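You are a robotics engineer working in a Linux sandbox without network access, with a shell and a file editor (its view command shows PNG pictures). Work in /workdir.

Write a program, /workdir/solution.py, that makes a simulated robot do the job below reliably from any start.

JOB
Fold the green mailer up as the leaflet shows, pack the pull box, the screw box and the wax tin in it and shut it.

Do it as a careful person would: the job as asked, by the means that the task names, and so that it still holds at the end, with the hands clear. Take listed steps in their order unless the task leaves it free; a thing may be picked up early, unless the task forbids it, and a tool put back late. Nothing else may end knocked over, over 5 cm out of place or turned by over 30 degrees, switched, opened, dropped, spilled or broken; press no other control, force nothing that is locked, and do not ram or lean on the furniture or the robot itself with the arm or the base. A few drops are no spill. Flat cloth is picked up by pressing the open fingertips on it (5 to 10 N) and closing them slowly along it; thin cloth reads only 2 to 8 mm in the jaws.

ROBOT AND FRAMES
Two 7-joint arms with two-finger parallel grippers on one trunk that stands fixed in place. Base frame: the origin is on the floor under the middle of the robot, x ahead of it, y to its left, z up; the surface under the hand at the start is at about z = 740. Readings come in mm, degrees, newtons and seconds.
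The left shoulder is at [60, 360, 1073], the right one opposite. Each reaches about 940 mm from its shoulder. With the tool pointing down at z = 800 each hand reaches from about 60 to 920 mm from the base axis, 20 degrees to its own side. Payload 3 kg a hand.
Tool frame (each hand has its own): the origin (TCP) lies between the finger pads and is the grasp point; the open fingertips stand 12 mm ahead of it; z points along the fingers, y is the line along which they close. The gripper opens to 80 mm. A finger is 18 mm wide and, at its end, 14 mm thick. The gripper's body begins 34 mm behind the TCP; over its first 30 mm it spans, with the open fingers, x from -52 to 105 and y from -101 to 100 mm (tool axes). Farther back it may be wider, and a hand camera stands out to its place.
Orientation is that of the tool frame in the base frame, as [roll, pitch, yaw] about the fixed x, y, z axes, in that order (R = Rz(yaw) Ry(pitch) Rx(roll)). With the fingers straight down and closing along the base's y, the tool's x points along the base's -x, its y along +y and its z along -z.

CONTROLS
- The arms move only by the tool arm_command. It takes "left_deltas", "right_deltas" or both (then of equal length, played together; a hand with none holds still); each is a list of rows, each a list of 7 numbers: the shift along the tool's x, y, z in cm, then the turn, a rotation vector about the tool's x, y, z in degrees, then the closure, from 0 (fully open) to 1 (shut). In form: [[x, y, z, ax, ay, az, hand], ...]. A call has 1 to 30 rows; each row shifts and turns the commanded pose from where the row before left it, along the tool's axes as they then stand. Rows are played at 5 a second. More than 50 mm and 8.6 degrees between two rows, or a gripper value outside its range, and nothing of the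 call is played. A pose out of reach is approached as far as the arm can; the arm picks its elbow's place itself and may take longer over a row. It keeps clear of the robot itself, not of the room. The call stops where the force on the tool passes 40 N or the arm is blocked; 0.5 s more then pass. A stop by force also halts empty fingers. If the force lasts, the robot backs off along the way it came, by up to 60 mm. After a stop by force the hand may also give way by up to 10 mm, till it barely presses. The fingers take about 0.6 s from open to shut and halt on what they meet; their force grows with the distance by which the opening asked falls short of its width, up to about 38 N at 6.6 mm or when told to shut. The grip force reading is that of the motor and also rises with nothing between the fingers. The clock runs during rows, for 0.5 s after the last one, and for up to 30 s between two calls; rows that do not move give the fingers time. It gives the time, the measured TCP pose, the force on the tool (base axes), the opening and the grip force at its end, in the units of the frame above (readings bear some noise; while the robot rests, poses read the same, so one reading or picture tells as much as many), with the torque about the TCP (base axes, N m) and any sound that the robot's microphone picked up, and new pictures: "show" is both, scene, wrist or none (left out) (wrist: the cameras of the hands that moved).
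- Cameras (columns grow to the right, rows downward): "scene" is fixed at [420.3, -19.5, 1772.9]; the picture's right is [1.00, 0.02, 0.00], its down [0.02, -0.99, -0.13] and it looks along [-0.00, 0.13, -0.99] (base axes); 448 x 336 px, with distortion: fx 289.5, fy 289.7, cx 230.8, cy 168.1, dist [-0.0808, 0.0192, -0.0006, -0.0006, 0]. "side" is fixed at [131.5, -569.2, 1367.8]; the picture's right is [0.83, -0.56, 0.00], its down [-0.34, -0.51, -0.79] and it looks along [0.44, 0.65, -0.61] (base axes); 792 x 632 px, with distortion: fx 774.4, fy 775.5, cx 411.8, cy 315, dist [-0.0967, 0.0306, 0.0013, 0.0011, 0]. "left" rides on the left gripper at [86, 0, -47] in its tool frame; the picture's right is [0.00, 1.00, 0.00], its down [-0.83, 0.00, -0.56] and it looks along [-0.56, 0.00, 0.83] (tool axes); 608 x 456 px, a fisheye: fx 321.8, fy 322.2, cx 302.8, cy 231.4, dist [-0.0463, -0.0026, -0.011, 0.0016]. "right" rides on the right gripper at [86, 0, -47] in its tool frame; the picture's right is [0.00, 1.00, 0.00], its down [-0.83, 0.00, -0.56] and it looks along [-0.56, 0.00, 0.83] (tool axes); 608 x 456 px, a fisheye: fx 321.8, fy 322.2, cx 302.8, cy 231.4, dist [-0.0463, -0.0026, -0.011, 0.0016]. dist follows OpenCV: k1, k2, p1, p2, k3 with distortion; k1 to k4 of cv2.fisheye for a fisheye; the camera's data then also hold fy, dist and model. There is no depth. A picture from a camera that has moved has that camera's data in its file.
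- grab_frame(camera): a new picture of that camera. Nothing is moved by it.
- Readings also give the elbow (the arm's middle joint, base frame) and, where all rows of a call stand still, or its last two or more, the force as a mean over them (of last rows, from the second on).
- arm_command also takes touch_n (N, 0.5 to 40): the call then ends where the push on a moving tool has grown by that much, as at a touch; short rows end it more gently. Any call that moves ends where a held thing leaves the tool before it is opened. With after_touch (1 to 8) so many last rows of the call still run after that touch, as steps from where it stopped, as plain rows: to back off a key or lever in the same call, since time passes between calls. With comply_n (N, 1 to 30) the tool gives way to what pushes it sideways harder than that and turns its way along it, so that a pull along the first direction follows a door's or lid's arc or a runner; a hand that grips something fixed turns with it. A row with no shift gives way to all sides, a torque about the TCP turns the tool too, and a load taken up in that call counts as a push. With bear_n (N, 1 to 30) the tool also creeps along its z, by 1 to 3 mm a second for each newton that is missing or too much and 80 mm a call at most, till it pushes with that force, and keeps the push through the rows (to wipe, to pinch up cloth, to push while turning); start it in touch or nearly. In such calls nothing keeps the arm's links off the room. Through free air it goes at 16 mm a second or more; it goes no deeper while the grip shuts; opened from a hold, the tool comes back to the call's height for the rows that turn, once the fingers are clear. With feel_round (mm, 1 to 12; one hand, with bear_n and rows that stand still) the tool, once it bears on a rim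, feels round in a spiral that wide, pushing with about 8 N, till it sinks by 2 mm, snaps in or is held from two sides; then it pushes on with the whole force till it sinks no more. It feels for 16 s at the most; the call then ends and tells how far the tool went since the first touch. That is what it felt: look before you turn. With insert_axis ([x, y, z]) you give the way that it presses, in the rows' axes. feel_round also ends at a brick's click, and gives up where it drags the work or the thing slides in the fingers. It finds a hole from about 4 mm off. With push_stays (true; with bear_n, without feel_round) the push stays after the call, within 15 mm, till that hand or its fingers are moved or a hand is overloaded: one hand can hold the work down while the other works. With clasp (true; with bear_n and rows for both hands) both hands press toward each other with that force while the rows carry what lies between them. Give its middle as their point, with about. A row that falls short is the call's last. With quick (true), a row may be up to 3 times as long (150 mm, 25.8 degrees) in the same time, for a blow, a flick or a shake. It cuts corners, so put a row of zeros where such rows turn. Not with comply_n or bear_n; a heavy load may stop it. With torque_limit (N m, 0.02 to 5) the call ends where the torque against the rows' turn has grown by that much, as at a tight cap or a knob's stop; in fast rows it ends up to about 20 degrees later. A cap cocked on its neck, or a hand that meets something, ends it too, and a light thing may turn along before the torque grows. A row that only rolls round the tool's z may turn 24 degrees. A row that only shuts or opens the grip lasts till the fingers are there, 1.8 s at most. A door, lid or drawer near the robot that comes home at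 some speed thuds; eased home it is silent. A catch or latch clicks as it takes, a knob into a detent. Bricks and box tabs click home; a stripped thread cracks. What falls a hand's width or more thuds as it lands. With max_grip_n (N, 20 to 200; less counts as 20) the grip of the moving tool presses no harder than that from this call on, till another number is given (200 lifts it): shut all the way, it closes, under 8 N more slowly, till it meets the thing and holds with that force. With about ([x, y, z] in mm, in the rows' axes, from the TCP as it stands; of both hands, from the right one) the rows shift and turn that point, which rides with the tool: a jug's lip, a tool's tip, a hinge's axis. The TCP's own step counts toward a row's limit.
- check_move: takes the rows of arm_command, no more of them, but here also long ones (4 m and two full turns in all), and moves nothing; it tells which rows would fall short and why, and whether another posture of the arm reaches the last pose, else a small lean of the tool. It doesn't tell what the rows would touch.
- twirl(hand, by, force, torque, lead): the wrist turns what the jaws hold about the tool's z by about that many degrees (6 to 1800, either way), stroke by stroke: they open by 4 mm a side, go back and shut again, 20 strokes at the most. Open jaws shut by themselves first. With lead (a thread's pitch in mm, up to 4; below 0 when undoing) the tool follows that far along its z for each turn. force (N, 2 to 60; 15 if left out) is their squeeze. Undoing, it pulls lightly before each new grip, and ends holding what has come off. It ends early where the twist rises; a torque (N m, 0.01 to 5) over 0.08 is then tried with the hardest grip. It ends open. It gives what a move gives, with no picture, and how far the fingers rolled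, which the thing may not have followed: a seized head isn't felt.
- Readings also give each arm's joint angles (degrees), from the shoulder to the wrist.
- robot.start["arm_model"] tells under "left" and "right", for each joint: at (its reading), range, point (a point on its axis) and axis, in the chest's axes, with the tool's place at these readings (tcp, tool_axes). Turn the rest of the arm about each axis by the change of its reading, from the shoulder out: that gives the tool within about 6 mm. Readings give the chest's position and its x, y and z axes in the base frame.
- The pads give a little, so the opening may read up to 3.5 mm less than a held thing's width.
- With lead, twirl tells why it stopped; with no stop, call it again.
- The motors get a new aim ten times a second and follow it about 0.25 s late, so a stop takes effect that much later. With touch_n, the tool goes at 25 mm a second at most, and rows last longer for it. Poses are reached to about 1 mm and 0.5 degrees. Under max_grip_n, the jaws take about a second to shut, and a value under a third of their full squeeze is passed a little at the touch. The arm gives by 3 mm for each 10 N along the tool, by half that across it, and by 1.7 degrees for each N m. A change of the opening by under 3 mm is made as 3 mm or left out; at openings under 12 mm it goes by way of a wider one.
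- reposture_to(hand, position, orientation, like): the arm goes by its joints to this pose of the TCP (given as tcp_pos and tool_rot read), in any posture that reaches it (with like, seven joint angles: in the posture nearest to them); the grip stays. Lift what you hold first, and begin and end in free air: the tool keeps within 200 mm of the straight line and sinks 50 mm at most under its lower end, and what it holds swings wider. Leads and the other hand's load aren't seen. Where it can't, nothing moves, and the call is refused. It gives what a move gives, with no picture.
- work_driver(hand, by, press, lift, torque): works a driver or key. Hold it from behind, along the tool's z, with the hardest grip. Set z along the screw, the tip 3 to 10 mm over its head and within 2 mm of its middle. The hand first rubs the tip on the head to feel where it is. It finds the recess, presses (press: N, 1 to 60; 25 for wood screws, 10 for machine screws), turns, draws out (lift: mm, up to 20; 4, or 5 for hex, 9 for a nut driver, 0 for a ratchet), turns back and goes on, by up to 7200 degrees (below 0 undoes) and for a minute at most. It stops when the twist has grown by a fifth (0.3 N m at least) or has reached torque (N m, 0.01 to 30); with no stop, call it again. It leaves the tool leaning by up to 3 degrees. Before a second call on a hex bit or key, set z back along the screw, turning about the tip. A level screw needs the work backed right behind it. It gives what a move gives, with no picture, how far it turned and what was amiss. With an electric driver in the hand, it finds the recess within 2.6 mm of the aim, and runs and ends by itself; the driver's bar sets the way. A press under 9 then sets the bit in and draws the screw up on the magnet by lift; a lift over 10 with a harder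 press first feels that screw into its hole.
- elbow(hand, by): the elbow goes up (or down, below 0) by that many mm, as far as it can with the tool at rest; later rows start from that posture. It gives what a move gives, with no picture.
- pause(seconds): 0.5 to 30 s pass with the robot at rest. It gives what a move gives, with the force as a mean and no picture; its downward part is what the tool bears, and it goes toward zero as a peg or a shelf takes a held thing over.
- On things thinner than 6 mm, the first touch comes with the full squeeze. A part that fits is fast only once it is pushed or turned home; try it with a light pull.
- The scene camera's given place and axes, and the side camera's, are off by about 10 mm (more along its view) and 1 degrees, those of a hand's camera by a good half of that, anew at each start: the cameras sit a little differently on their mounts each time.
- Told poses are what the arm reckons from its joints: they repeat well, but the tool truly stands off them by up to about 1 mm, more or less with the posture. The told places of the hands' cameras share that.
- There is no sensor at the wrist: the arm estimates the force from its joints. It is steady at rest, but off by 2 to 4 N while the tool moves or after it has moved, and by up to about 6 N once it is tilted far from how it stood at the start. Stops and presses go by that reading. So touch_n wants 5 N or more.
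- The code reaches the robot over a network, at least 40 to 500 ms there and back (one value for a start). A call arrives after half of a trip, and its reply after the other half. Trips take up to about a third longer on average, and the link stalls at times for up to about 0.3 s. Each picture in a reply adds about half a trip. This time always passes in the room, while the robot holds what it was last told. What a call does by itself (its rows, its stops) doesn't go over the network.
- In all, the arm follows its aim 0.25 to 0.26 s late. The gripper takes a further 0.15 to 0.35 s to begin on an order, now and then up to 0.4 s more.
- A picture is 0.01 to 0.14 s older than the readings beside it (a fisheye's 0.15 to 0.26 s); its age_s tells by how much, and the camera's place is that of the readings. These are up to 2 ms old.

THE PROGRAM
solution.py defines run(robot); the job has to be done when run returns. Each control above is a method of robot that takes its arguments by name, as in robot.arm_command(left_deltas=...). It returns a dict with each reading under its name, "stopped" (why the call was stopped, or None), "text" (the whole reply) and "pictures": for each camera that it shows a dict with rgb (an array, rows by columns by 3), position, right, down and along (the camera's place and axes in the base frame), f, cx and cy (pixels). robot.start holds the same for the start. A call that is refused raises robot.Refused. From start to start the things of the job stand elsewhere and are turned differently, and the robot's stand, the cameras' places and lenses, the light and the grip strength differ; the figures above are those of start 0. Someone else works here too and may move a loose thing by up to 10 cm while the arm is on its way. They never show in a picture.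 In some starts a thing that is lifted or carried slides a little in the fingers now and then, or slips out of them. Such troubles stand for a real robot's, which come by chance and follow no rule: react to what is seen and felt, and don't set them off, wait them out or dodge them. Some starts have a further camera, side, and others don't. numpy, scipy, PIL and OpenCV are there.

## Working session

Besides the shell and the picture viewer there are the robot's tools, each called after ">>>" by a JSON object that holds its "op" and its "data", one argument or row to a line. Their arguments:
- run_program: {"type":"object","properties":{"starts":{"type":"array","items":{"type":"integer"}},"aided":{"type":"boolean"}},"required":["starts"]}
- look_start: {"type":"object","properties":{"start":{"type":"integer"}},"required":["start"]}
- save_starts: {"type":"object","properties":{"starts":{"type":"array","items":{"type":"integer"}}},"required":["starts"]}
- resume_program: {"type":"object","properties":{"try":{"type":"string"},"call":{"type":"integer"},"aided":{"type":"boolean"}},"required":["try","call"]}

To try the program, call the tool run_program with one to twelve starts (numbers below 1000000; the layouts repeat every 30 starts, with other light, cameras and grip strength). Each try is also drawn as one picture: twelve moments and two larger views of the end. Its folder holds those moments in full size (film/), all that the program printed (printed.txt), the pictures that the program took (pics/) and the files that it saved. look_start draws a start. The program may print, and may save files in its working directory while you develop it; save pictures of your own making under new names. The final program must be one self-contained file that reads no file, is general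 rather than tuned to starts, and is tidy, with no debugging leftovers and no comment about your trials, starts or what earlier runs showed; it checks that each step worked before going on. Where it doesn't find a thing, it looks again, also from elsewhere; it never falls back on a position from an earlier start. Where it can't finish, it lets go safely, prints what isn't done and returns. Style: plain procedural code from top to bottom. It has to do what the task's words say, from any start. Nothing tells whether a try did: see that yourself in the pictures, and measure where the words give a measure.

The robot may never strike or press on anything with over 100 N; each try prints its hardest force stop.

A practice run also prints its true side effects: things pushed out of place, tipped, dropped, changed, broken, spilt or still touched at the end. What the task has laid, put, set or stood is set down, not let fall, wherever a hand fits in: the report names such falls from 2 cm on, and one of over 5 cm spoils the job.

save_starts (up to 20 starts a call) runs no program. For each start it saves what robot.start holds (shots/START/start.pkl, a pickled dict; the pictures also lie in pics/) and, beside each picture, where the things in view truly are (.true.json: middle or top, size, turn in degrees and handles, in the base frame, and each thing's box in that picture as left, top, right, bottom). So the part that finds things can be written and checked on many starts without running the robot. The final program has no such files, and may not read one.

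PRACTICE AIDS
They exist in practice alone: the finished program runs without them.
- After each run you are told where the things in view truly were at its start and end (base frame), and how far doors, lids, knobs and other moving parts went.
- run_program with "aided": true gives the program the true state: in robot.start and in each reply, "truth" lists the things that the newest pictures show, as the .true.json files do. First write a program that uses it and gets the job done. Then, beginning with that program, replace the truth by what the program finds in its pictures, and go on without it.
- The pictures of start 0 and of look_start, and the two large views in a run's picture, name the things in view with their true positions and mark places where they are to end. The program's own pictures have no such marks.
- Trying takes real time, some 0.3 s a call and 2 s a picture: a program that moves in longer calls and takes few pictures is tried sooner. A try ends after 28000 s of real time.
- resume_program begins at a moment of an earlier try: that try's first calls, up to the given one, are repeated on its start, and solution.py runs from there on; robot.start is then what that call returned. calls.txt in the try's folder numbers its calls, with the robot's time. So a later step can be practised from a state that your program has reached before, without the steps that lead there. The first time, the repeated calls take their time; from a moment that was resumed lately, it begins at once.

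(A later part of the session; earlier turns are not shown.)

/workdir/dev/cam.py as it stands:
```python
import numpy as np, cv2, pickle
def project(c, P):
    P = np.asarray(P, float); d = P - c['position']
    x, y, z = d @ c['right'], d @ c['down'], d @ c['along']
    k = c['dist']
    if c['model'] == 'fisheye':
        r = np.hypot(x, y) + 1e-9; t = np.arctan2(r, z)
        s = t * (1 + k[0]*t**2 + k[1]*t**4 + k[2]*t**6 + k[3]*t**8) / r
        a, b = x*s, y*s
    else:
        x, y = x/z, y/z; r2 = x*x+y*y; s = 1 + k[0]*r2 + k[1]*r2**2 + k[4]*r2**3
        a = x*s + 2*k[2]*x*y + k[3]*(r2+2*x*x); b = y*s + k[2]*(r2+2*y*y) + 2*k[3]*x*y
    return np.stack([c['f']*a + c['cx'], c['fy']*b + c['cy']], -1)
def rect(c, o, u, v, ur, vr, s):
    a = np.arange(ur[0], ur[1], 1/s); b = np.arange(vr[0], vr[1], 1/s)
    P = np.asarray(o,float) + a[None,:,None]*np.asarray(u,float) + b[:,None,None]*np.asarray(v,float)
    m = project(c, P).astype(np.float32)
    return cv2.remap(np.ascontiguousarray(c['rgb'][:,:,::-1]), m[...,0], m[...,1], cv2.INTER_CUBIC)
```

>>> {"op": "run_program", "data": {
  "starts": [2]
}}

```text
start 2: the program ran to its end; ended at 32 s after 21 calls; force stops 0; side effects: none; picture: runs/004_start2/film.png
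truly, at the start (base frame, mm): green mailer middle [380.0, 88.0, 741.0], turned -95.0 degrees; pull box middle [494.0, 335.0, 753.0], turned -100.0 degrees; green mailer inside top [384.0, 88.0, 743.0], turned -95.0 degrees; screw box middle [386.0, -291.0, 748.0], turned -98.0 degrees; wax tin middle [480.0, -307.0, 749.0], turned -96.0 degrees; green mailer left lid wing middle [560.0, 176.0, 741.0], turned to 0.0 degrees (shut 90.0, open 0.0); green mailer left back ear middle [474.0, 195.0, 741.0], turned to 0.0 degrees (shut 90.0, open 0.0); green mailer left inner wall middle [396.0, 276.0, 741.0], turned to 0.0 degrees (shut 90.0, open 0.0); green mailer left wall top middle [394.0, 244.0, 741.0], turned to 0.0 degrees (shut 90.0, open 0.0); green mailer left outer wall middle [391.0, 211.0, 741.0], turned to -0.0 degrees (shut 90.0, open 0.0); green mailer lid middle [550.0, 73.0, 741.0], turned to -0.0 degrees (shut 90.0, open 0.0); green mailer back wall middle [466.0, 81.0, 741.0], turned to -0.0 degrees (shut 90.0, open 0.0); green mailer tuck flap middle [630.0, 66.0, 741.0], turned to -0.0 degrees (shut 90.0, open 0.0); green mailer left front ear middle [306.0, 210.0, 741.0], turned to -0.0 degrees (shut 90.0, open 0.0); green mailer right lid wing middle [541.0, -30.0, 741.0], turned to 0.0 degrees (shut 90.0, open 0.0); mailer leaflet middle [824.0, 32.0, 873.0], turned -97.0 degrees
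truly, at the end (base frame, mm): green mailer middle [380.0, 88.0, 741.0], turned -95.0 degrees; pull box middle [494.0, 335.0, 753.0], turned -100.0 degrees; green mailer inside top [384.0, 88.0, 743.0], turned -95.0 degrees; screw box middle [386.0, -291.0, 748.0], turned -98.0 degrees; wax tin middle [480.0, -307.0, 749.0], turned -96.0 degrees; green mailer right back ear middle [454.0, -34.0, 741.0], turned to 0.0 degrees (shut 90.0, open 0.0); green mailer right lid wing middle [541.0, -30.0, 741.0], turned to 0.0 degrees (shut 90.0, open 0.0); green mailer right outer wall middle [369.0, -34.0, 741.0], turned to -0.0 degrees (shut 90.0, open 0.0); green mailer right wall top middle [366.0, -67.0, 741.0], turned to 0.0 degrees (shut 90.0, open 0.0); green mailer right inner wall middle [363.0, -99.0, 741.0], turned to 0.0 degrees (shut 90.0, open 0.0); green mailer back wall middle [466.0, 81.0, 741.0], turned to -0.0 degrees (shut 90.0, open 0.0); green mailer lid middle [550.0, 73.0, 741.0], turned to -0.0 degrees (shut 90.0, open 0.0); green mailer tuck flap middle [630.0, 66.0, 741.0], turned to -0.0 degrees (shut 90.0, open 0.0); green mailer right front ear middle [285.0, -19.0, 741.0], turned to -0.0 degrees (shut 90.0, open 0.0); green mailer left back ear middle [474.0, 195.0, 741.0], turned to 0.0 degrees (shut 90.0, open 0.0); green mailer left lid wing middle [560.0, 176.0, 741.0], turned to 0.0 degrees (shut 90.0, open 0.0)
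truly, parts that move: green mailer left lid wing turns from 90 (shut) to 0 (open) degrees: 0 at the start, 0 to 0 on the way, 0 at the end; green mailer left back ear turns from 90 (shut) to 0 (open) degrees: 0 at the start, 0 to 0 on the way, 0 at the end; green mailer left inner wall turns from 90 (shut) to 0 (open) degrees: 0 at the start, 0 to 0 on the way, 0 at the end; green mailer left wall top turns from 90 (shut) to 0 (open) degrees: 0 at the start, 0 to 0 on the way, 0 at the end; green mailer left outer wall turns from 90 (shut) to 0 (open) degrees: -0 at the start, -0 to -0 on the way, -0 at the end; green mailer lid turns from 90 (shut) to 0 (open) degrees: -0 at the start, -0 to -0 on the way, -0 at the end; green mailer back wall turns from 90 (shut) to 0 (open) degrees: -0 at the start, -0 to -0 on the way, -0 at the end; green mailer tuck flap turns from 90 (shut) to 0 (open) degrees: -0 at the start, -0 to -0 on the way, -0 at the end
[ 480.          112.95089933 1035.02725922] [[-4.16333634e-17  1.00000000e+00 -1.11022302e-16]
 [ 5.59077717e-01 -4.16333634e-17 -8.29115255e-01]
 [-8.29115255e-01 -1.11022302e-16 -5.59077717e-01]]
[480.0, 112.6, 1035.9] [179.8, 56.0, 89.8] [30.9, -10.1, -13.9, 143.8, 71.7, 54.0, -123.1]
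[480.7, -61.7, 950.2] [-179.9, 0.0, -179.9] 0.0
[479.9, -58.4, 950.1] [179.8, 0.2, -90.1] 0.0
[480.1, -59.9, 949.8] [-179.8, -0.1, -90.1] 79.9
[479.5, 69.8, 995.9] [179.6, 0.3, -89.7] 31.5
[480.3, 26.4, 992.0] [179.3, -0.2, -180.0] 0.0
```

```bash
cd /workdir; python3 -c "
import sys; sys.path.insert(0,'dev')
from cam import *
out=pickle.load(open('runs/004_start2/hand.pkl','rb'))
def grid(im,ur,vr,s,st=20):
    im=np.clip(255*(im/255.)**0.6,0,255).astype(np.uint8)
    for a in range(int(np.ceil(ur[0]/st)*st),int(ur[1]),st):
        x=int((a-ur[0])*s); cv2.putText(im,str(a),(x-12,12),0,.35,(255,255,0))
        for b in range(int(np.ceil(vr[0]/st)*st),int(vr[1]),st):
            cv2.circle(im,(x,int((b-vr[0])*s)),1,(0,0,255),-1)
    for b in range(int(np.ceil(vr[0]/st)*st),int(vr[1]),st):
        y=int((b-vr[0])*s); cv2.putText(im,str(b),(2,y+4),0,.35,(255,255,0))
    return im
ims=[]
for i,ax in enumerate([0,1,1]):
    c,(p,R)=out[i]
    ims.append(grid(rect(c,p,R[:,ax],R[:,2],(-120,120),(-200,30),2),(-120,120),(-200,30),2))
a=np.hstack(ims); ims=[]
for i,ax in [(3,1),(4,0)]:
    c,(p,R)=out[i]
    ims.append(grid(rect(c,p,R[:,ax],R[:,2],(-45,45),(-45,20),8),(-45,45),(-45,20),8,5))
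cv2.imwrite('view/h.png',np.vstack([a,np.hstack(ims)]))
"
```

```text
(no output)
```

View /workdir/view/h.png

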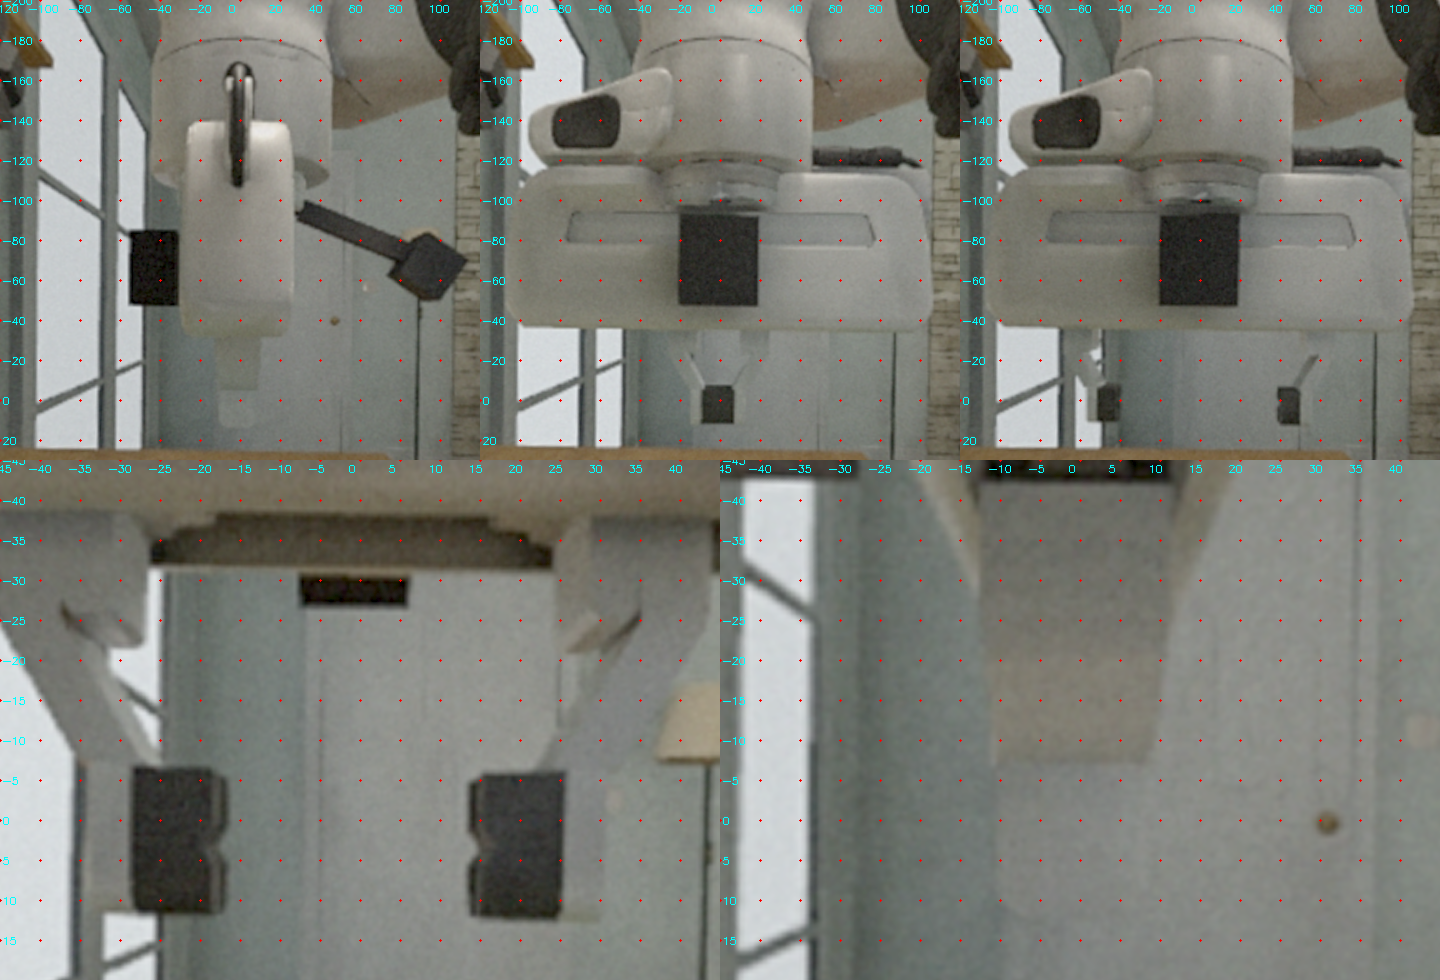

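```bash
cd /workdir; cat > dev/lib.py <<'EOF'
import numpy as np, cv2, json, pickle
from scipy.spatial.transform import Rotation as Rot
np.set_printoptions(precision=1, suppress=True, linewidth=200)
S = {'cmd': {}}
HANDS = ('left', 'right')
def rpy2R(r): return Rot.from_euler('xyz', r, degrees=True).as_matrix()
def unit(v):
    v = np.asarray(v, float); return v / np.linalg.norm(v)
def frame(z, x):
    z = unit(z); x = np.asarray(x, float); x = unit(x - z * (x @ z))
    return np.column_stack([x, np.cross(z, x), z])
def rot(axis, deg): return Rot.from_rotvec(unit(axis) * np.radians(deg)).as_matrix()
def sind(a): return np.sin(np.radians(a))
def cosd(a): return np.cos(np.radians(a))
def init(robot):
    S['robot'] = robot; S['last'] = robot.start
    for h in HANDS:
        S['cmd'][h] = (*pose(h), float(np.clip(1 - robot.start[h + '_width'] / 80, 0, 1)))
def pose(h):
    r = S['last']; return np.array(r[h + '_tcp_pos'], float), rpy2R(r[h + '_tool_rot'])
def sync(h): S['cmd'][h] = (*pose(h), S['cmd'][h][2])
def play(paths, step=30, astep=7, **kw):
    """paths: {hand: [(p,R,g),...]} base frame, equal lengths"""
    rows = {h: [] for h in paths}
    cur = {h: S['cmd'][h] for h in paths}
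    for k in range(len(next(iter(paths.values())))):
        n = 1; seg = {}
        for h in paths:
            p0, R0, g0 = cur[h]; p, R, g = paths[h][k]
            p = p0 if p is None else np.asarray(p, float); R = R0 if R is None else R; g = g0 if g is None else g
            rv = Rot.from_matrix(R0.T @ R).as_rotvec()
            n = int(max(n, np.ceil(np.linalg.norm(p - p0) / step), np.ceil(np.degrees(np.linalg.norm(rv)) / astep)))
            seg[h] = (p - p0, rv, R0, g); cur[h] = (p, R, g)
        for h, (d, rv, Rc, g) in seg.items():
            for i in range(n):
                rows[h].append([float(v) for v in (*(Rc.T @ d / n / 10), *np.degrees(rv / n), g)])
                Rc = Rc @ Rot.from_rotvec(rv / n).as_matrix()
    N = len(next(iter(rows.values())))
    for i in range(0, N, 30):
        r = S['last'] = S['robot'].arm_command(**{h + '_deltas': rows[h][i:i + 30] for h in rows}, **kw)
        if r['stopped']: break
    for h in paths: S['cmd'][h] = cur[h]
    if r['stopped'] or 'bear_n' in kw or 'comply_n' in kw:
        if r['stopped']: print('  stopped:', r['stopped'])
        for h in paths: sync(h)
    return r
def go(h, p=None, R=None, g=None, **kw): return play({h: [(p, R, g)]}, **kw)
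def wait(t=0.5):
    S['last'] = S['robot'].pause(seconds=t); return S['last']
# box frame
def truth(cams=('side',)):
    T = {}
    for c in cams:
        r = S['robot'].grab_frame(camera=c)
        for t in r.get('truth') or []: T[t['name'].replace('green mailer ', '')] = t
    return T
def setbox(x, y, a):
    S['o'] = np.array([x, y, 740.]); S['B'] = rot([0, 0, 1], a)
def W(p): return S['o'] + S['B'] @ np.asarray(p, float)
def bplay(paths, **kw):
    return play({h: [(None if p is None else W(p), None if R is None else S['B'] @ R, g) for p, R, g in w] for h, w in paths.items()}, **kw)
def bgo(h, p=None, R=None, g=None, **kw): return bplay({h: [(p, R, g)]}, **kw)
def tip(pt, R, local=(0, 0, 12)):
    return np.asarray(pt, float) - R @ np.asarray(local, float)
def st(tag, hands=HANDS):
    r = S['last']; s = f"{tag} t={r['time_s']}"
    for h in hands:
        p, R = pose(h)
        s += f" | {h[0]} {S['B'].T @ (p - S['o'])} e{S['B'].T @ (p - S['cmd'][h][0])} F{S['B'].T @ np.array(r[h + '_force'])}"
    extra = [l for l in r['text'].split('\n') if 'sound' in l or 'hear' in l]
    print(s, *extra)
SHORT = {'front wall': 'FW', 'back wall': 'BW', 'lid': 'LID', 'tuck flap': 'TF'}
for s_ in ('left', 'right'):
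    for n_, k_ in (('front ear', 'fe'), ('back ear', 'be'), ('outer wall', 'ow'), ('wall top', 'wt'), ('inner wall', 'iw'), ('lid wing', 'wg')):
        SHORT[f'{s_} {n_}'] = s_[0].upper() + k_
def ang(tag='', cams=('side',)):
    T = truth(cams); m = T.get('green mailer')
    print('   ', tag, m and (m['centre'], m['yaw'], m['tilt']), ' '.join(f"{k}={T[n]['now']:.0f}" for n, k in SHORT.items() if n in T and abs(T[n]['now']) > 0.5))
    return T
def lean(head, b, side=0):
    """tool x heading (deg, box frame); fingertip swung toward tool +x by b, toward tool +y by side"""
    R = frame([0, 0, -1], [cosd(head), sind(head), 0])
    return R @ rot([0, 1, 0], b) @ rot([1, 0, 0], -side)
EOF
cat dev/lib.py > solution.py; cat >> solution.py <<'EOF'
def run(robot):
    init(robot); setbox(380, 88, -4.9)
    RL = lean(180, 35)
    bgo('left', tip([30, 30, 120], RL), RL, 0.0); st('above')
    bgo('left', tip([30, 30, 20], RL)); st('low'); wait(); st('low')
    for z in (10, 9, 8, 7, 6, 5, 4, 3):
        bgo('left', tip([30, 30, z], RL)); st(f'z{z}', ['left'])
    bgo('left'); st('zero'); wait(2); st('pause')
    RR = lean(180, -3)
    bgo('right', [-150, -30, 200], RR, 1.0); st('r above')
    bgo('right', [-130, -30, 25], RR, 1.0); st('r low')
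    for z in (15, 14, 13, 12, 11, 10, 12.8):
        bgo('right', [-130, -30, z]); st(f'z{z}')
    ang()
    for u in (-126, -125, -124, -123, -122, -121):
        bgo('right', [u, -30, 12.8]); st(f'u{u}')
    ang()
    for a in (5, 10, 20, 30, 40, 50):
        bgo('right', [-56.5 - 9 - 55.5 * cosd(a), -30, 12.8 + 55.5 * sind(a)], step=2); st(f'a{a}'); ang()
    bgo('right', [-150, -30, 60]); ang('released'); wait(3); ang('later')
EOF
```

```text
(no output)
```

>>> {"op": "run_program", "data": {
  "starts": [2],
  "aided": true
}}

```text
start 2: the program ran to its end; ended at 49 s after 46 calls; force stops 0; side effects: mailer is still touched; picture: runs/005_start2/film.png
truly, at the start (base frame, mm): green mailer middle [380.0, 88.0, 741.0], turned -95.0 degrees; pull box middle [494.0, 335.0, 753.0], turned -100.0 degrees; green mailer inside top [384.0, 88.0, 743.0], turned -95.0 degrees; screw box middle [386.0, -291.0, 748.0], turned -98.0 degrees; wax tin middle [480.0, -307.0, 749.0], turned -96.0 degrees; green mailer left lid wing middle [560.0, 176.0, 741.0], turned to 0.0 degrees (shut 90.0, open 0.0); green mailer left back ear middle [474.0, 195.0, 741.0], turned to 0.0 degrees (shut 90.0, open 0.0); green mailer left inner wall middle [396.0, 276.0, 741.0], turned to 0.0 degrees (shut 90.0, open 0.0); green mailer left wall top middle [394.0, 244.0, 741.0], turned to 0.0 degrees (shut 90.0, open 0.0); green mailer left outer wall middle [391.0, 211.0, 741.0], turned to -0.0 degrees (shut 90.0, open 0.0); green mailer lid middle [550.0, 73.0, 741.0], turned to -0.0 degrees (shut 90.0, open 0.0); green mailer back wall middle [466.0, 81.0, 741.0], turned to -0.0 degrees (shut 90.0, open 0.0); green mailer tuck flap middle [630.0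, 66.0, 741.0], turned to -0.0 degrees (shut 90.0, open 0.0); green mailer left front ear middle [306.0, 210.0, 741.0], turned to -0.0 degrees (shut 90.0, open 0.0); green mailer right lid wing middle [541.0, -30.0, 741.0], turned to 0.0 degrees (shut 90.0, open 0.0); mailer leaflet middle [824.0, 32.0, 873.0], turned -97.0 degrees
truly, at the end (base frame, mm): green mailer middle [382.0, 87.0, 741.0], turned -95.0 degrees; pull box middle [494.0, 335.0, 753.0], turned -100.0 degrees; green mailer inside top [386.0, 87.0, 743.0], turned -95.0 degrees; screw box middle [386.0, -291.0, 748.0], turned -98.0 degrees; wax tin middle [480.0, -307.0, 749.0], turned -96.0 degrees; green mailer back wall middle [468.0, 81.0, 741.0], turned to 0.0 degrees (shut 90.0, open 0.0); green mailer front wall middle [296.0, 94.0, 742.0], turned to 1.3 degrees (shut 90.0, open 0.0); green mailer left back ear middle [476.0, 195.0, 742.0], turned to 0.0 degrees (shut 90.0, open 0.0); green mailer left outer wall middle [392.0, 210.0, 741.0], turned to 0.0 degrees (shut 90.0, open 0.0); green mailer right front ear middle [288.0, -20.0, 742.0], turned to -0.0 degrees (shut 90.0, open 0.0); green mailer left wall top middle [395.0, 243.0, 742.0], turned to -0.0 degrees (shut 90.0, open 0.0); green mailer lid middle [552.0, 74.0, 742.0], turned to -0.0 degrees (shut 90.0, open 0.0); green mailer left front ear middle [307.0, 209.0, 742.0], turned to 0.0 degrees (shut 90.0, open 0.0); green mailer right back ear middle [457.0, -34.0, 742.0], turned to 0.0 degrees (shut 90.0, open 0.0); green mailer left lid wing middle [561.0, 177.0, 741.0], turned to 0.0 degrees (shut 90.0, open 0.0); green mailer right outer wall middle [372.0, -35.0, 742.0], turned to 0.0 degrees (shut 90.0, open 0.0)
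truly, parts that move: green mailer left lid wing turns from 90 (shut) to 0 (open) degrees: 0 at the start, 0 to 0 on the way, 0 at the end; green mailer left back ear turns from 90 (shut) to 0 (open) degrees: 0 at the start, 0 to 0 on the way, 0 at the end; green mailer left inner wall turns from 90 (shut) to 0 (open) degrees: 0 at the start, 0 to 0 on the way, -0 at the end; green mailer left wall top turns from 90 (shut) to 0 (open) degrees: 0 at the start, 0 to 0 on the way, -0 at the end; green mailer left outer wall turns from 90 (shut) to 0 (open) degrees: -0 at the start, -0 to -0 on the way, 0 at the end; green mailer lid turns from 90 (shut) to 0 (open) degrees: -0 at the start, -0 to -0 on the way, -0 at the end; green mailer back wall turns from 90 (shut) to 0 (open) degrees: -0 at the start, -0 to -0 on the way, 0 at the end; green mailer tuck flap turns from 90 (shut) to 0 (open) degrees: -0 at the start, -0 to -0 on the way, -0 at the end
 -0.1  5. ] F[-3.7  2.1 16.7] | r [-130.3  -29.6   12.8] e[-0.3  0.4  0.8] F[0.7 1.4 0.1]
z11 t=25.9 | l [37.6 29.9 17.8] e[ 0.7 -0.1  5. ] F[-3.6  2.1 16.6] | r [-130.3  -29.6   12.8] e[-0.3  0.4  1.8] F[ 1.  -0.   4.4]
z10 t=26.7 | l [37.6 29.9 17.8] e[ 0.7 -0.1  5. ] F[-3.4  2.1 16.3] | r [-130.3  -29.6   12.8] e[-0.3  0.4  2.8] F[ 0.7 -0.7  7.2]
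z12.8 t=27.6 | l [37.6 29.9 17.8] e[ 0.7 -0.1  5. ] F[-3.6  2.1 16.6] | r [-130.5  -29.8   12.8] e[-0.5  0.2  0. ] F[ 1.   2.1 -0.9]
     ([380.0, 88.0, 741.0], -95.0, 0) 
u-126 t=28.7 | l [37.6 29.9 17.8] e[ 0.7 -0.1  5. ] F[-3.7  2.3 16.8] | r [-126.3  -30.    12.7] e[-0.3  0.  -0.1] F[-0.1  1.1  0.2]
u-125 t=29.5 | l [37.6 29.9 17.8] e[ 0.7 -0.1  5. ] F[-3.6  2.1 16.6] | r [-125.3  -29.6   13. ] e[-0.3  0.4  0.2] F[-0.5  1.4 -0.2]
u-124 t=30.4 | l [37.7 29.9 17.8] e[ 0.8 -0.1  5. ] F[-3.5  2.  16.5] | r [-124.6  -29.6   13. ] e[-0.6  0.4  0.2] F[-0.5  0.7 -0.4]
u-123 t=31.2 | l [37.7 29.9 17.8] e[ 0.8 -0.1  5. ] F[-3.4  1.9 16.4] | r [-124.4  -29.4   13. ] e[-1.4  0.6  0.2] F[-2.5  0.9 -0.4]
u-122 t=32.1 | l [38.2 29.8 18. ] e[ 1.3 -0.2  5.2] F[-2.   2.6 15.9] | r [-123.4  -29.6   13. ] e[-1.4  0.4  0.2] F[-4.   1.3  0.2]
u-121 t=32.9 | l [38.7 29.7 18.1] e[ 1.8 -0.3  5.3] F[-1.7  1.8 15.3] | r [-122.6  -29.8   12.7] e[-1.6  0.2 -0.1] F[-5.8  2.1 -0.2]
     ([382.0, 88.0, 741.0], -95.0, 0) 
a5 t=34.4 | l [39.  29.6 18. ] e[ 2.1 -0.4  5.2] F[-1.3  1.8 14.9] | r [-120.2  -29.6   16.7] e[ 0.6  0.4 -0.9] F[-0.2  2.1 -0.7]
     ([382.0, 87.0, 741.0], -95.0, 0) FW=1
a10 t=35.9 | l [39.  29.6 17.9] e[ 2.1 -0.4  5.1] F[-1.2  1.9 14.8] | r [-120.2  -29.4   22.7] e[-0.1  0.6  0.3] F[-0.3  0.4 -0.7]
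     ([382.0, 87.0, 741.0], -95.0, 0) FW=1
a20 t=37.8 | l [39.  29.6 17.9] e[ 2.1 -0.4  5.1] F[-1.3  1.7 15. ] | r [-117.6  -29.4   31.6] e[ 0.   0.6 -0.2] F[0.7 1.7 0.4]
     ([382.0, 87.0, 741.0], -95.0, 0) FW=1
a30 t=39.6 | l [39.  29.6 17.9] e[ 2.1 -0.4  5.1] F[-1.4  1.8 15.2] | r [-113.3  -29.6   40.3] e[ 0.3  0.4 -0.2] F[ 1.3 -0.2  0.1]
     ([382.0, 87.0, 741.0], -95.0, 0) FW=1
a40 t=41.5 | l [39.  29.6 18. ] e[ 2.1 -0.4  5.2] F[-1.1  1.4 14.9] | r [-108.   -29.3   48.4] e[ 0.   0.7 -0.1] F[ 0.7  1.2 -2.4]
     ([382.0, 87.0, 741.0], -95.0, 0) FW=1
a50 t=43.4 | l [39.  29.6 18. ] e[ 2.1 -0.4  5.2] F[-1.2  1.8 14.6] | r [-101.6  -29.7   55.2] e[-0.5  0.3 -0.1] F[ 1.6 -0.1  0.9]
     ([382.0, 87.0, 741.0], -95.0, 0) FW=1
    released ([382.0, 87.0, 741.0], -95.0, 0) FW=1
    later ([382.0, 87.0, 741.0], -95.0, 0) FW=1
```

```bash
cd /workdir; head -19 runs/005_start2/printed.txt | cut -c1-170; ls runs/005_start2/pics | tr '\n' ' '
```

```text
above t=2.4 | l [ 36.9  29.4 129.6] e[ 0.  -0.6 -0.2] F[0.3 1.9 0. ] | r [ 281.4 -354.2  311.9] e[ 0.1 -0.2 -0.2] F[ 0.5  0.4 -0.7]
low t=3.8 | l [37.4 29.8 30. ] e[ 0.5 -0.2  0.2] F[-0.4  0.4  2.6] | r [ 281.2 -354.   312.1] e[-0.1 -0.   0. ] F[ 0.4  0.3 -1.1]
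low t=5.0 | l [37.2 30.1 30.2] e[0.3 0.1 0.4] F[-0.3  0.5  2.4] | r [ 281.3 -354.   312. ] e[ 0.   0.  -0.1] F[ 0.5  0.4 -1.1]
z10 t=5.8 | l [37.1 30.2 20.3] e[0.2 0.2 0.5] F[0.6 1.2 1.6]
z9 t=6.7 | l [36.9 30.3 19. ] e[0.1 0.3 0.2] F[0.2 0.5 1. ]
z8 t=7.5 | l [37.2 30.1 18.2] e[0.3 0.1 0.4] F[-0.1  0.3  1.8]
z7 t=8.4 | l [37.2 30.1 18.1] e[0.3 0.1 1.3] F[-0.7  0.6  4. ]
z6 t=9.2 | l [37.2 30.1 18. ] e[0.3 0.1 2.2] F[-1.7  1.2  7.4]
z5 t=10.1 | l [37.2 30.1 17.9] e[0.3 0.1 3.1] F[-2.6  1.6 10.5]
z4 t=10.9 | l [37.3 30.1 17.9] e[0.4 0.1 4.1] F[-3.6  1.9 13.7]
z3 t=11.8 | l [37.3 30.1 17.8] e[0.4 0.1 5. ] F[-4.5  2.4 17. ]
zero t=12.7 | l [37.3 30.1 17.8] e[0.4 0.1 5. ] F[-4.4  2.3 17. ] | r [ 281.  -354.   312.2] e[-0.3 -0.   0.1] F[ 0.6  1.2 -1. ]
pause t=15.3 | l [37.4 30.  17.8] e[0.5 0.  5. ] F[-4.2  2.3 16.9] | r [ 281.  -354.   312.2] e[-0.3 -0.   0.1] F[ 0.6  1.2 -1. ]
r above t=19.8 | l [37.5 30.  17.8] e[0.6 0.  5. ] F[-3.8  1.3 16.4] | r [-150.2  -29.6  199.9] e[-0.2  0.4 -0.1] F[ 1.7 -1.1 -0.2]
r low t=21.6 | l [37.5 30.  17.8] e[0.6 0.  5. ] F[-4.1  1.8 17.2] | r [-130.1  -29.7   25. ] e[-0.1  0.3  0. ] F[ 2.2 -0.6 -0.4]
z15 t=22.5 | l [37.5 29.9 17.8] e[ 0.6 -0.1  5. ] F[-3.7  2.  16.1] | r [-129.7  -29.5   14.2] e[ 0.3  0.5 -0.8] F[ 1.9  1.2 -0.5]
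z14 t=23.3 | l [37.5 29.9 17.8] e[ 0.6 -0.1  5. ] F[-3.7  2.2 16.6] | r [-130.   -29.5   14.4] e[0.  0.5 0.4] F[ 2.   1.1 -0.4]
z13 t=24.2 | l [37.6 29.9 17.8] e[ 0.7 -0.1  5. ] F[-3.7  2.1 16.7] | r [-130.2  -29.5   13.3] e[-0.2  0.5  0.3] F[ 1.2  1.1 -0.4]
z12 t=25.0 | l [37.6 29.9 17.8] e[ 0.7 -0.1  5. ] F[-3.7  2.1 16.7] | r [-130.3  -29.6   12.8] e[-0.3  0.4  0.8] F[0.7 1.4 0.1]
000_left.json 000_left.png 000_right.json 000_right.png 000_scene.json 000_scene.png 000_side.json 000_side.png 027_side.json 027_side.png 035_side.json 035_side.png 037_side.json 037_side.png 040_side.json 040_side.png 042_side.json 042_side.png 044_side.json 044_side.png 047_side.json 047_side.png 049_side.json 049_side.png 051_side.json 051_side.png 054_side.json 054_side.png 
```

```bash
cd /workdir; cat >> dev/lib.py <<'EOF'
def now():
    T = {t['name'].replace('green mailer ', ''): t for t in S['last'].get('truth') or []}; m = T.get('green mailer')
    return f"{m and (m['centre'], m['yaw'], m['tilt'])} " + ' '.join(f"{k}={T[n]['now']:.1f}" for n, k in SHORT.items() if n in T and abs(T[n]['now']) > 0.2)
def s1(tag, h):
    r = S['last']; p, R = pose(h)
    extra = [l for l in r['text'].split('\n') if 'sound' in l or 'hear' in l]
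    print(tag, S['B'].T @ (p - S['o']), 'F', S['B'].T @ np.array(r[h + '_force']), now(), *extra)
EOF
cat dev/lib.py > solution.py; cat >> solution.py <<'EOF'
def run(robot):
    init(robot); setbox(380, 88, -4.9)
    RL = lean(180, 35)
    bgo('left', tip([30, 30, 120], RL), RL, 0.0)
    bgo('left', tip([30, 30, 20], RL))
    bgo('left', tip([30, 30, 1], RL))
    RR = lean(180, -3)
    bgo('right', [-150, -30, 200], RR, 1.0)
    bgo('right', [-130, -30, 25], RR, 1.0)
    bgo('right', [-130, -30, 12.5]); ang()
    bgo('right', [-120, -30, 12.5], step=3); s1('in', 'right')
    for z in (13.5, 14.5, 15.5, 16.5, 17.5, 19, 21):
        bgo('right', [-120, -30, z]); s1(f'z{z}', 'right')
    ang()
    bgo('right', [-135, -30, 25]); s1('off', 'right')
    RR = lean(180, 0)
    bgo('right', [-135, -30, 12], RR)
    bgo('right', [-118, -30, 12], step=3); s1('in', 'right')
    for z in (13.5, 15, 17, 19, 22, 25):
        bgo('right', [-118, -30, z]); s1(f'z{z}', 'right')
    bgo('right', [-135, -30, 25]); s1('off', 'right')
    ang()
EOF
```

```text
(no output)
```

>>> {"op": "run_program", "data": {
  "starts": [2],
  "aided": true
}}

```text
start 2: the program ran to its end; ended at 30 s after 27 calls; force stops 1, the hardest at 40 N; side effects: mailer is still touched; picture: runs/006_start2/film.png
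truly, at the start (base frame, mm): green mailer middle [380.0, 88.0, 741.0], turned -95.0 degrees; pull box middle [494.0, 335.0, 753.0], turned -100.0 degrees; green mailer inside top [384.0, 88.0, 743.0], turned -95.0 degrees; screw box middle [386.0, -291.0, 748.0], turned -98.0 degrees; wax tin middle [480.0, -307.0, 749.0], turned -96.0 degrees; green mailer left lid wing middle [560.0, 176.0, 741.0], turned to 0.0 degrees (shut 90.0, open 0.0); green mailer left back ear middle [474.0, 195.0, 741.0], turned to 0.0 degrees (shut 90.0, open 0.0); green mailer left inner wall middle [396.0, 276.0, 741.0], turned to 0.0 degrees (shut 90.0, open 0.0); green mailer left wall top middle [394.0, 244.0, 741.0], turned to 0.0 degrees (shut 90.0, open 0.0); green mailer left outer wall middle [391.0, 211.0, 741.0], turned to -0.0 degrees (shut 90.0, open 0.0); green mailer lid middle [550.0, 73.0, 741.0], turned to -0.0 degrees (shut 90.0, open 0.0); green mailer back wall middle [466.0, 81.0, 741.0], turned to -0.0 degrees (shut 90.0, open 0.0); green mailer tuck flap middle [630.0, 66.0, 741.0], turned to -0.0 degrees (shut 90.0, open 0.0); green mailer left front ear middle [306.0, 210.0, 741.0], turned to -0.0 degrees (shut 90.0, open 0.0); green mailer right lid wing middle [541.0, -30.0, 741.0], turned to 0.0 degrees (shut 90.0, open 0.0); mailer leaflet middle [824.0, 32.0, 873.0], turned -97.0 degrees
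truly, at the end (base frame, mm): green mailer middle [386.0, 87.0, 741.0], turned -94.0 degrees; pull box middle [494.0, 335.0, 753.0], turned -100.0 degrees; green mailer inside top [390.0, 87.0, 743.0], turned -94.0 degrees; screw box middle [386.0, -291.0, 748.0], turned -98.0 degrees; wax tin middle [480.0, -307.0, 749.0], turned -96.0 degrees; green mailer back wall middle [472.0, 81.0, 741.0], turned to 0.0 degrees (shut 90.0, open 0.0); green mailer front wall middle [300.0, 93.0, 742.0], turned to 0.5 degrees (shut 90.0, open 0.0); green mailer left outer wall middle [394.0, 210.0, 742.0], turned to 0.0 degrees (shut 90.0, open 0.0); green mailer left back ear middle [478.0, 196.0, 742.0], turned to 0.0 degrees (shut 90.0, open 0.0); green mailer right front ear middle [293.0, -21.0, 742.0], turned to 0.0 degrees (shut 90.0, open 0.0); green mailer left wall top middle [397.0, 243.0, 742.0], turned to -0.0 degrees (shut 90.0, open 0.0); green mailer lid middle [556.0, 75.0, 742.0], turned to 0.0 degrees (shut 90.0, open 0.0); green mailer left front ear middle [309.0, 208.0, 742.0], turned to 0.0 degrees (shut 90.0, open 0.0); green mailer right back ear middle [462.0, -34.0, 742.0], turned to 0.0 degrees (shut 90.0, open 0.0); green mailer right outer wall middle [377.0, -36.0, 742.0], turned to 0.0 degrees (shut 90.0, open 0.0); green mailer left lid wing middle [564.0, 178.0, 742.0], turned to 0.0 degrees (shut 90.0, open 0.0)
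truly, parts that move: green mailer left lid wing turns from 90 (shut) to 0 (open) degrees: 0 at the start, 0 to 0 on the way, 0 at the end; green mailer left back ear turns from 90 (shut) to 0 (open) degrees: 0 at the start, 0 to 0 on the way, 0 at the end; green mailer left inner wall turns from 90 (shut) to 0 (open) degrees: 0 at the start, 0 to 0 on the way, -0 at the end; green mailer left wall top turns from 90 (shut) to 0 (open) degrees: 0 at the start, 0 to 0 on the way, -0 at the end; green mailer left outer wall turns from 90 (shut) to 0 (open) degrees: -0 at the start, -0 to -0 on the way, 0 at the end; green mailer lid turns from 90 (shut) to 0 (open) degrees: -0 at the start, -0 to -0 on the way, 0 at the end; green mailer back wall turns from 90 (shut) to 0 (open) degrees: -0 at the start, -0 to 0.1 on the way, 0 at the end; green mailer tuck flap turns from 90 (shut) to 0 (open) degrees: -0 at the start, -0 to -0 on the way, -0 at the end
  stopped: stopped in row 1 (left hand): the force on the tool passed its limit at 40 N (the readings are from after the stop); the commanded pose is now the measured one
     ([380.0, 88.0, 741.0], -95.0, 0) 
in [-119.8  -29.7   12.7] F [-0.6  0.1 -0.1] ([384.0, 87.0, 741.0], -94.0, 0) 
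z13.5 [-120.   -29.6   14. ] F [-1.   0.6 -0.4] ([384.0, 87.0, 741.0], -94.0, 0) 
z14.5 [-120.   -29.9   14.8] F [0.8 0.4 0.2] ([384.0, 87.0, 741.0], -94.0, 0) 
z15.5 [-119.8  -29.9   15.6] F [0.6 1.2 0. ] ([384.0, 87.0, 741.0], -94.0, 0) 
z16.5 [-119.9  -29.8   16.7] F [ 1.7  2.1 -0.3] ([384.0, 87.0, 741.0], -94.0, 0) 
z17.5 [-119.9  -30.    17.9] F [1.1 1.5 0.3] ([384.0, 87.0, 741.0], -94.0, 0) 
z19 [-119.9  -29.7   18.9] F [0.6 1.3 0.6] ([384.0, 87.0, 741.0], -94.0, 0) 
z21 [-119.7  -29.7   21. ] F [ 0.4  0.5 -0.9] ([384.0, 87.0, 741.0], -94.0, 0) 
     ([384.0, 87.0, 741.0], -94.0, 0) 
off [-134.5  -29.2   25.2] F [0.8 0.9 1. ] ([384.0, 87.0, 741.0], -94.0, 0) 
in [-118.1  -29.1   12.3] F [ 1.4  0.  -0.3] ([386.0, 87.0, 742.0], -94.0, 0) 
z13.5 [-118.   -29.1   13.3] F [ 0.3 -0.3  0. ] ([386.0, 87.0, 742.0], -94.0, 0) 
z15 [-117.9  -29.3   15.4] F [ 0.9  0.7 -0.2] ([386.0, 87.0, 742.0], -94.0, 0) FW=0.5
z17 [-118.3  -29.2   16.7] F [ 0.1  0.3 -0.4] ([386.0, 87.0, 741.0], -94.0, 0) FW=0.5
z19 [-118.4  -29.3   19.4] F [-0.1 -0.7 -0.7] ([386.0, 87.0, 741.0], -94.0, 0) FW=0.5
z22 [-118.   -29.3   21.5] F [ 0.5  0.  -1. ] ([386.0, 87.0, 741.0], -94.0, 0) FW=0.5
z25 [-118.   -29.5   25.4] F [ 1.2 -0.1 -0.2] ([386.0, 87.0, 741.0], -94.0, 0) FW=0.5
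off [-134.5  -29.6   25.3] F [ 0.9 -0.  -0.1] ([386.0, 87.0, 741.0], -94.0, 0) FW=0.5
     ([386.0, 87.0, 741.0], -94.0, 0)
```

```bash
cd /workdir; cat dev/lib.py > solution.py; cat >> solution.py <<'EOF'
def run(robot):
    init(robot); setbox(380, 88, -4.9)
    RL = lean(180, 35)
    bgo('left', tip([30, 30, 120], RL), RL, 0.0)
    bgo('left', tip([30, 30, 15], RL))
    bgo('left', tip([30, 30, 2], RL), step=2); s1('hold', 'left')
    RR = lean(180, -3)
    bgo('right', [-150, -30, 200], RR, 1.0)
    bgo('right', [-130, -30, 25], RR, 1.0)
    bgo('right', [-130, -30, 12.5], step=3); ang()
    bgo('right', [-120, -30, 12.5], step=3); s1('in', 'right')
    for z in (13.5, 14.5, 15.5, 16.5, 17.5, 19, 21):
        bgo('right', [-120, -30, z]); s1(f'z{z}', 'right')
    bgo('right', [-135, -30, 25]); s1('off', 'right')
    RR = lean(180, 0)
    bgo('right', [-135, -30, 12], RR, step=3)
    bgo('right', [-117, -30, 12], step=3); s1('in', 'right')
    for z in (13.5, 15, 17, 19, 22, 25):
        bgo('right', [-117, -30, z]); s1(f'z{z}', 'right')
    bgo('right', [-135, -30, 25]); s1('off', 'right')
    RR = lean(180, -7)
    bgo('right', [-135, -30, 13], RR, step=3)
    bgo('right', [-117, -30, 13], step=3); s1('in', 'right')
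    for z in (14, 15, 17, 19, 22, 25):
        bgo('right', [-117, -30, z]); s1(f'z{z}', 'right')
    bgo('right', [-135, -30, 25]); s1('off', 'right')
EOF
```

```text
(no output)
```

>>> {"op": "run_program", "data": {
  "starts": [2],
  "aided": true
}}

```text
start 2: the program ran to its end; ended at 42 s after 34 calls; force stops 0; side effects: mailer is still touched; picture: runs/007_start2/film.png
truly, at the start (base frame, mm): green mailer middle [380.0, 88.0, 741.0], turned -95.0 degrees; pull box middle [494.0, 335.0, 753.0], turned -100.0 degrees; green mailer inside top [384.0, 88.0, 743.0], turned -95.0 degrees; screw box middle [386.0, -291.0, 748.0], turned -98.0 degrees; wax tin middle [480.0, -307.0, 749.0], turned -96.0 degrees; green mailer left lid wing middle [560.0, 176.0, 741.0], turned to 0.0 degrees (shut 90.0, open 0.0); green mailer left back ear middle [474.0, 195.0, 741.0], turned to 0.0 degrees (shut 90.0, open 0.0); green mailer left inner wall middle [396.0, 276.0, 741.0], turned to 0.0 degrees (shut 90.0, open 0.0); green mailer left wall top middle [394.0, 244.0, 741.0], turned to 0.0 degrees (shut 90.0, open 0.0); green mailer left outer wall middle [391.0, 211.0, 741.0], turned to -0.0 degrees (shut 90.0, open 0.0); green mailer lid middle [550.0, 73.0, 741.0], turned to -0.0 degrees (shut 90.0, open 0.0); green mailer back wall middle [466.0, 81.0, 741.0], turned to -0.0 degrees (shut 90.0, open 0.0); green mailer tuck flap middle [630.0, 66.0, 741.0], turned to -0.0 degrees (shut 90.0, open 0.0); green mailer left front ear middle [306.0, 210.0, 741.0], turned to -0.0 degrees (shut 90.0, open 0.0); green mailer right lid wing middle [541.0, -30.0, 741.0], turned to 0.0 degrees (shut 90.0, open 0.0); mailer leaflet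 middle [824.0, 32.0, 873.0], turned -97.0 degrees
truly, at the end (base frame, mm): green mailer middle [385.0, 86.0, 741.0], turned -94.0 degrees; pull box middle [494.0, 335.0, 753.0], turned -100.0 degrees; green mailer inside top [389.0, 86.0, 743.0], turned -94.0 degrees; screw box middle [386.0, -291.0, 748.0], turned -98.0 degrees; wax tin middle [480.0, -307.0, 749.0], turned -96.0 degrees; green mailer back wall middle [471.0, 81.0, 741.0], turned to 0.0 degrees (shut 90.0, open 0.0); green mailer front wall middle [300.0, 92.0, 742.0], turned to 1.0 degrees (shut 90.0, open 0.0); green mailer left back ear middle [477.0, 196.0, 742.0], turned to 0.0 degrees (shut 90.0, open 0.0); green mailer left outer wall middle [393.0, 209.0, 742.0], turned to 0.0 degrees (shut 90.0, open 0.0); green mailer right front ear middle [293.0, -23.0, 742.0], turned to 0.0 degrees (shut 90.0, open 0.0); green mailer left wall top middle [395.0, 242.0, 742.0], turned to -0.0 degrees (shut 90.0, open 0.0); green mailer lid middle [555.0, 76.0, 742.0], turned to -0.0 degrees (shut 90.0, open 0.0); green mailer left front ear middle [308.0, 206.0, 742.0], turned to 0.0 degrees (shut 90.0, open 0.0); green mailer right back ear middle [462.0, -34.0, 742.0], turned to 0.0 degrees (shut 90.0, open 0.0); green mailer left lid wing middle [563.0, 179.0, 741.0], turned to 0.0 degrees (shut 90.0, open 0.0); green mailer right outer wall middle [377.0, -36.0, 742.0], turned to 0.0 degrees (shut 90.0, open 0.0)
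truly, parts that move: green mailer left lid wing turns from 90 (shut) to 0 (open) degrees: 0 at the start, 0 to 0 on the way, 0 at the end; green mailer left back ear turns from 90 (shut) to 0 (open) degrees: 0 at the start, 0 to 0 on the way, 0 at the end; green mailer left inner wall turns from 90 (shut) to 0 (open) degrees: 0 at the start, 0 to 0 on the way, -0 at the end; green mailer left wall top turns from 90 (shut) to 0 (open) degrees: 0 at the start, 0 to 0 on the way, -0 at the end; green mailer left outer wall turns from 90 (shut) to 0 (open) degrees: -0 at the start, -0 to -0 on the way, 0 at the end; green mailer lid turns from 90 (shut) to 0 (open) degrees: -0 at the start, -0 to -0 on the way, -0 at the end; green mailer back wall turns from 90 (shut) to 0 (open) degrees: -0 at the start, -0 to -0 on the way, 0 at the end; green mailer tuck flap turns from 90 (shut) to 0 (open) degrees: -0 at the start, -0 to -0 on the way, -0 at the end
hold [37.2 29.7 17.8] F [-5.6  5.  21. ] ([380.0, 88.0, 741.0], -95.0, 0) 
     ([380.0, 88.0, 741.0], -95.0, 0) 
in [-122.   -29.6   12.8] F [-2.8  0.6 -0.9] ([382.0, 87.0, 741.0], -95.0, 0) 
z13.5 [-121.8  -29.6   13.2] F [-3.8 -0.7 -1.8] ([382.0, 87.0, 741.0], -95.0, 0) FW=0.4
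z14.5 [-121.7  -29.5   13.8] F [-2.  -0.2 -1.5] ([383.0, 87.0, 741.0], -95.0, 0) FW=1.0
z15.5 [-121.9  -29.3   15.5] F [-2.5 -0.  -0.8] ([383.0, 87.0, 741.0], -95.0, 0) FW=1.6
z16.5 [-119.3  -30.2   16.5] F [ 1.1  0.1 -2.7] ([383.0, 87.0, 741.0], -95.0, 0) FW=1.3
z17.5 [-119.8  -29.5   17.6] F [ 0.1 -0.7 -2. ] ([383.0, 87.0, 741.0], -95.0, 0) FW=1.3
z19 [-119.2  -29.6   19.4] F [ 0.3 -0.3 -0.5] ([383.0, 87.0, 741.0], -95.0, 0) FW=1.3
z21 [-119.5  -29.5   21.6] F [ 1.5 -0.8 -0.1] ([383.0, 87.0, 741.0], -95.0, 0) FW=1.3
off [-134.   -29.6   24.9] F [ 1.6  0.6 -0.9] ([383.0, 87.0, 741.0], -95.0, 0) FW=1.3
in [-119.6  -30.3   12.2] F [-7.4 -2.8  1.9] ([384.0, 87.0, 741.0], -94.0, 0) FW=0.6
z13.5 [-119.5  -30.3   12.6] F [-6.3 -0.4  0.1] ([384.0, 87.0, 741.0], -94.0, 0) FW=1.0
z15 [-119.2  -30.    14.1] F [-6.  -0.7 -0.9] ([384.0, 87.0, 741.0], -94.0, 0) FW=2.2
z17 [-119.1  -29.9   16.7] F [-6.1  0.3  0.5] ([384.0, 87.0, 741.0], -94.0, 0) FW=1.7
z19 [-116.   -29.2   19.4] F [-0.5  0.4 -0.5] ([384.0, 87.0, 741.0], -94.0, 0) FW=1.3
z22 [-116.4  -29.6   21.6] F [ 0.1 -0.4 -0.9] ([384.0, 87.0, 741.0], -94.0, 0) FW=1.3
z25 [-116.6  -29.7   25.6] F [ 0.1 -0.2 -0.6] ([384.0, 87.0, 741.0], -94.0, 0) FW=1.3
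off [-134.1  -30.2   25.5] F [ 2.2  0.5 -0.4] ([384.0, 87.0, 741.0], -94.0, 0) FW=1.3
in [-119.3  -29.1   13.2] F [-7.9 -0.6  1.4] ([385.0, 86.0, 741.0], -94.0, 0) FW=1.0
z14 [-119.3  -29.7   13.9] F [-6.9  0.1  0.5] ([385.0, 86.0, 741.0], -94.0, 0) FW=1.0
z15 [-119.3  -29.4   14.6] F [-5.3  0.5  0.9] ([385.0, 86.0, 741.0], -94.0, 0) FW=1.0
z17 [-116.2  -30.    16.6] F [-1.7  0.9 -0.1] ([385.0, 86.0, 741.0], -94.0, 0) FW=1.0
z19 [-116.6  -30.    18.9] F [-0.3  1.  -0.6] ([385.0, 86.0, 741.0], -94.0, 0) FW=1.0
z22 [-115.7  -30.    22.6] F [ 1.  -0.4 -0.2] ([385.0, 86.0, 741.0], -94.0, 0) FW=1.0
z25 [-115.7  -30.    25.2] F [ 1.2  1.5 -0.8] ([385.0, 86.0, 741.0], -94.0, 0) FW=1.0
off [-134.1  -30.1   25.1] F [ 1.5  1.6 -2.2] ([385.0, 86.0, 741.0], -94.0, 0) FW=1.0
```

```bash
cd /workdir; cat dev/lib.py > solution.py; cat >> solution.py <<'EOF'
def run(robot):
    init(robot); setbox(380, 88, -4.9)
    RL = lean(180, 40)
    bgo('left', tip([90, 0, 120], RL), RL, 0.0)
    bgo('left', tip([90, 0, 15], RL))
    bgo('left', tip([90, 0, 2], RL), step=2); s1('hold', 'left')
    # right: camera toward -v, tool y = z cross x
    R0 = lean(270, 0); print(R0)
    sg = np.sign(-R0[0, 1])   # finger on the -u side
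    A = (0, sg * 40, 12)
    RR = rot([0, 1, 0], -3.5) @ R0
    bgo('right', tip([-125, -25, 200], RR, A), RR, 0.0); st('above')
    bgo('right', tip([-125, -25, 12], RR, A))
    bgo('right', tip([-125, -25, 0.6], RR, A), step=3); st('down'); ang()
    bgo('right', tip([-110, -25, 0.6], RR, A), step=3); st('in')
    for z in (1.5, 2.5, 3.5, 5, 7, 10, 14, 18):
        bgo('right', tip([-110 + 58 - np.sqrt(58**2 - z * z), -25, z], RR, A)); s1(f'z{z}', 'right')
    for a in (25, 30, 40, 50):
        bgo('right', tip([-52 - 58 * cosd(a), -25, 58 * sind(a)], RR, A), step=3); s1(f'a{a}', 'right')
    ang()
    bgo('right', tip([-125, -25, 45], RR, A)); s1('off', 'right'); wait(3); s1('off', 'right')
EOF
```

```text
(no output)
```

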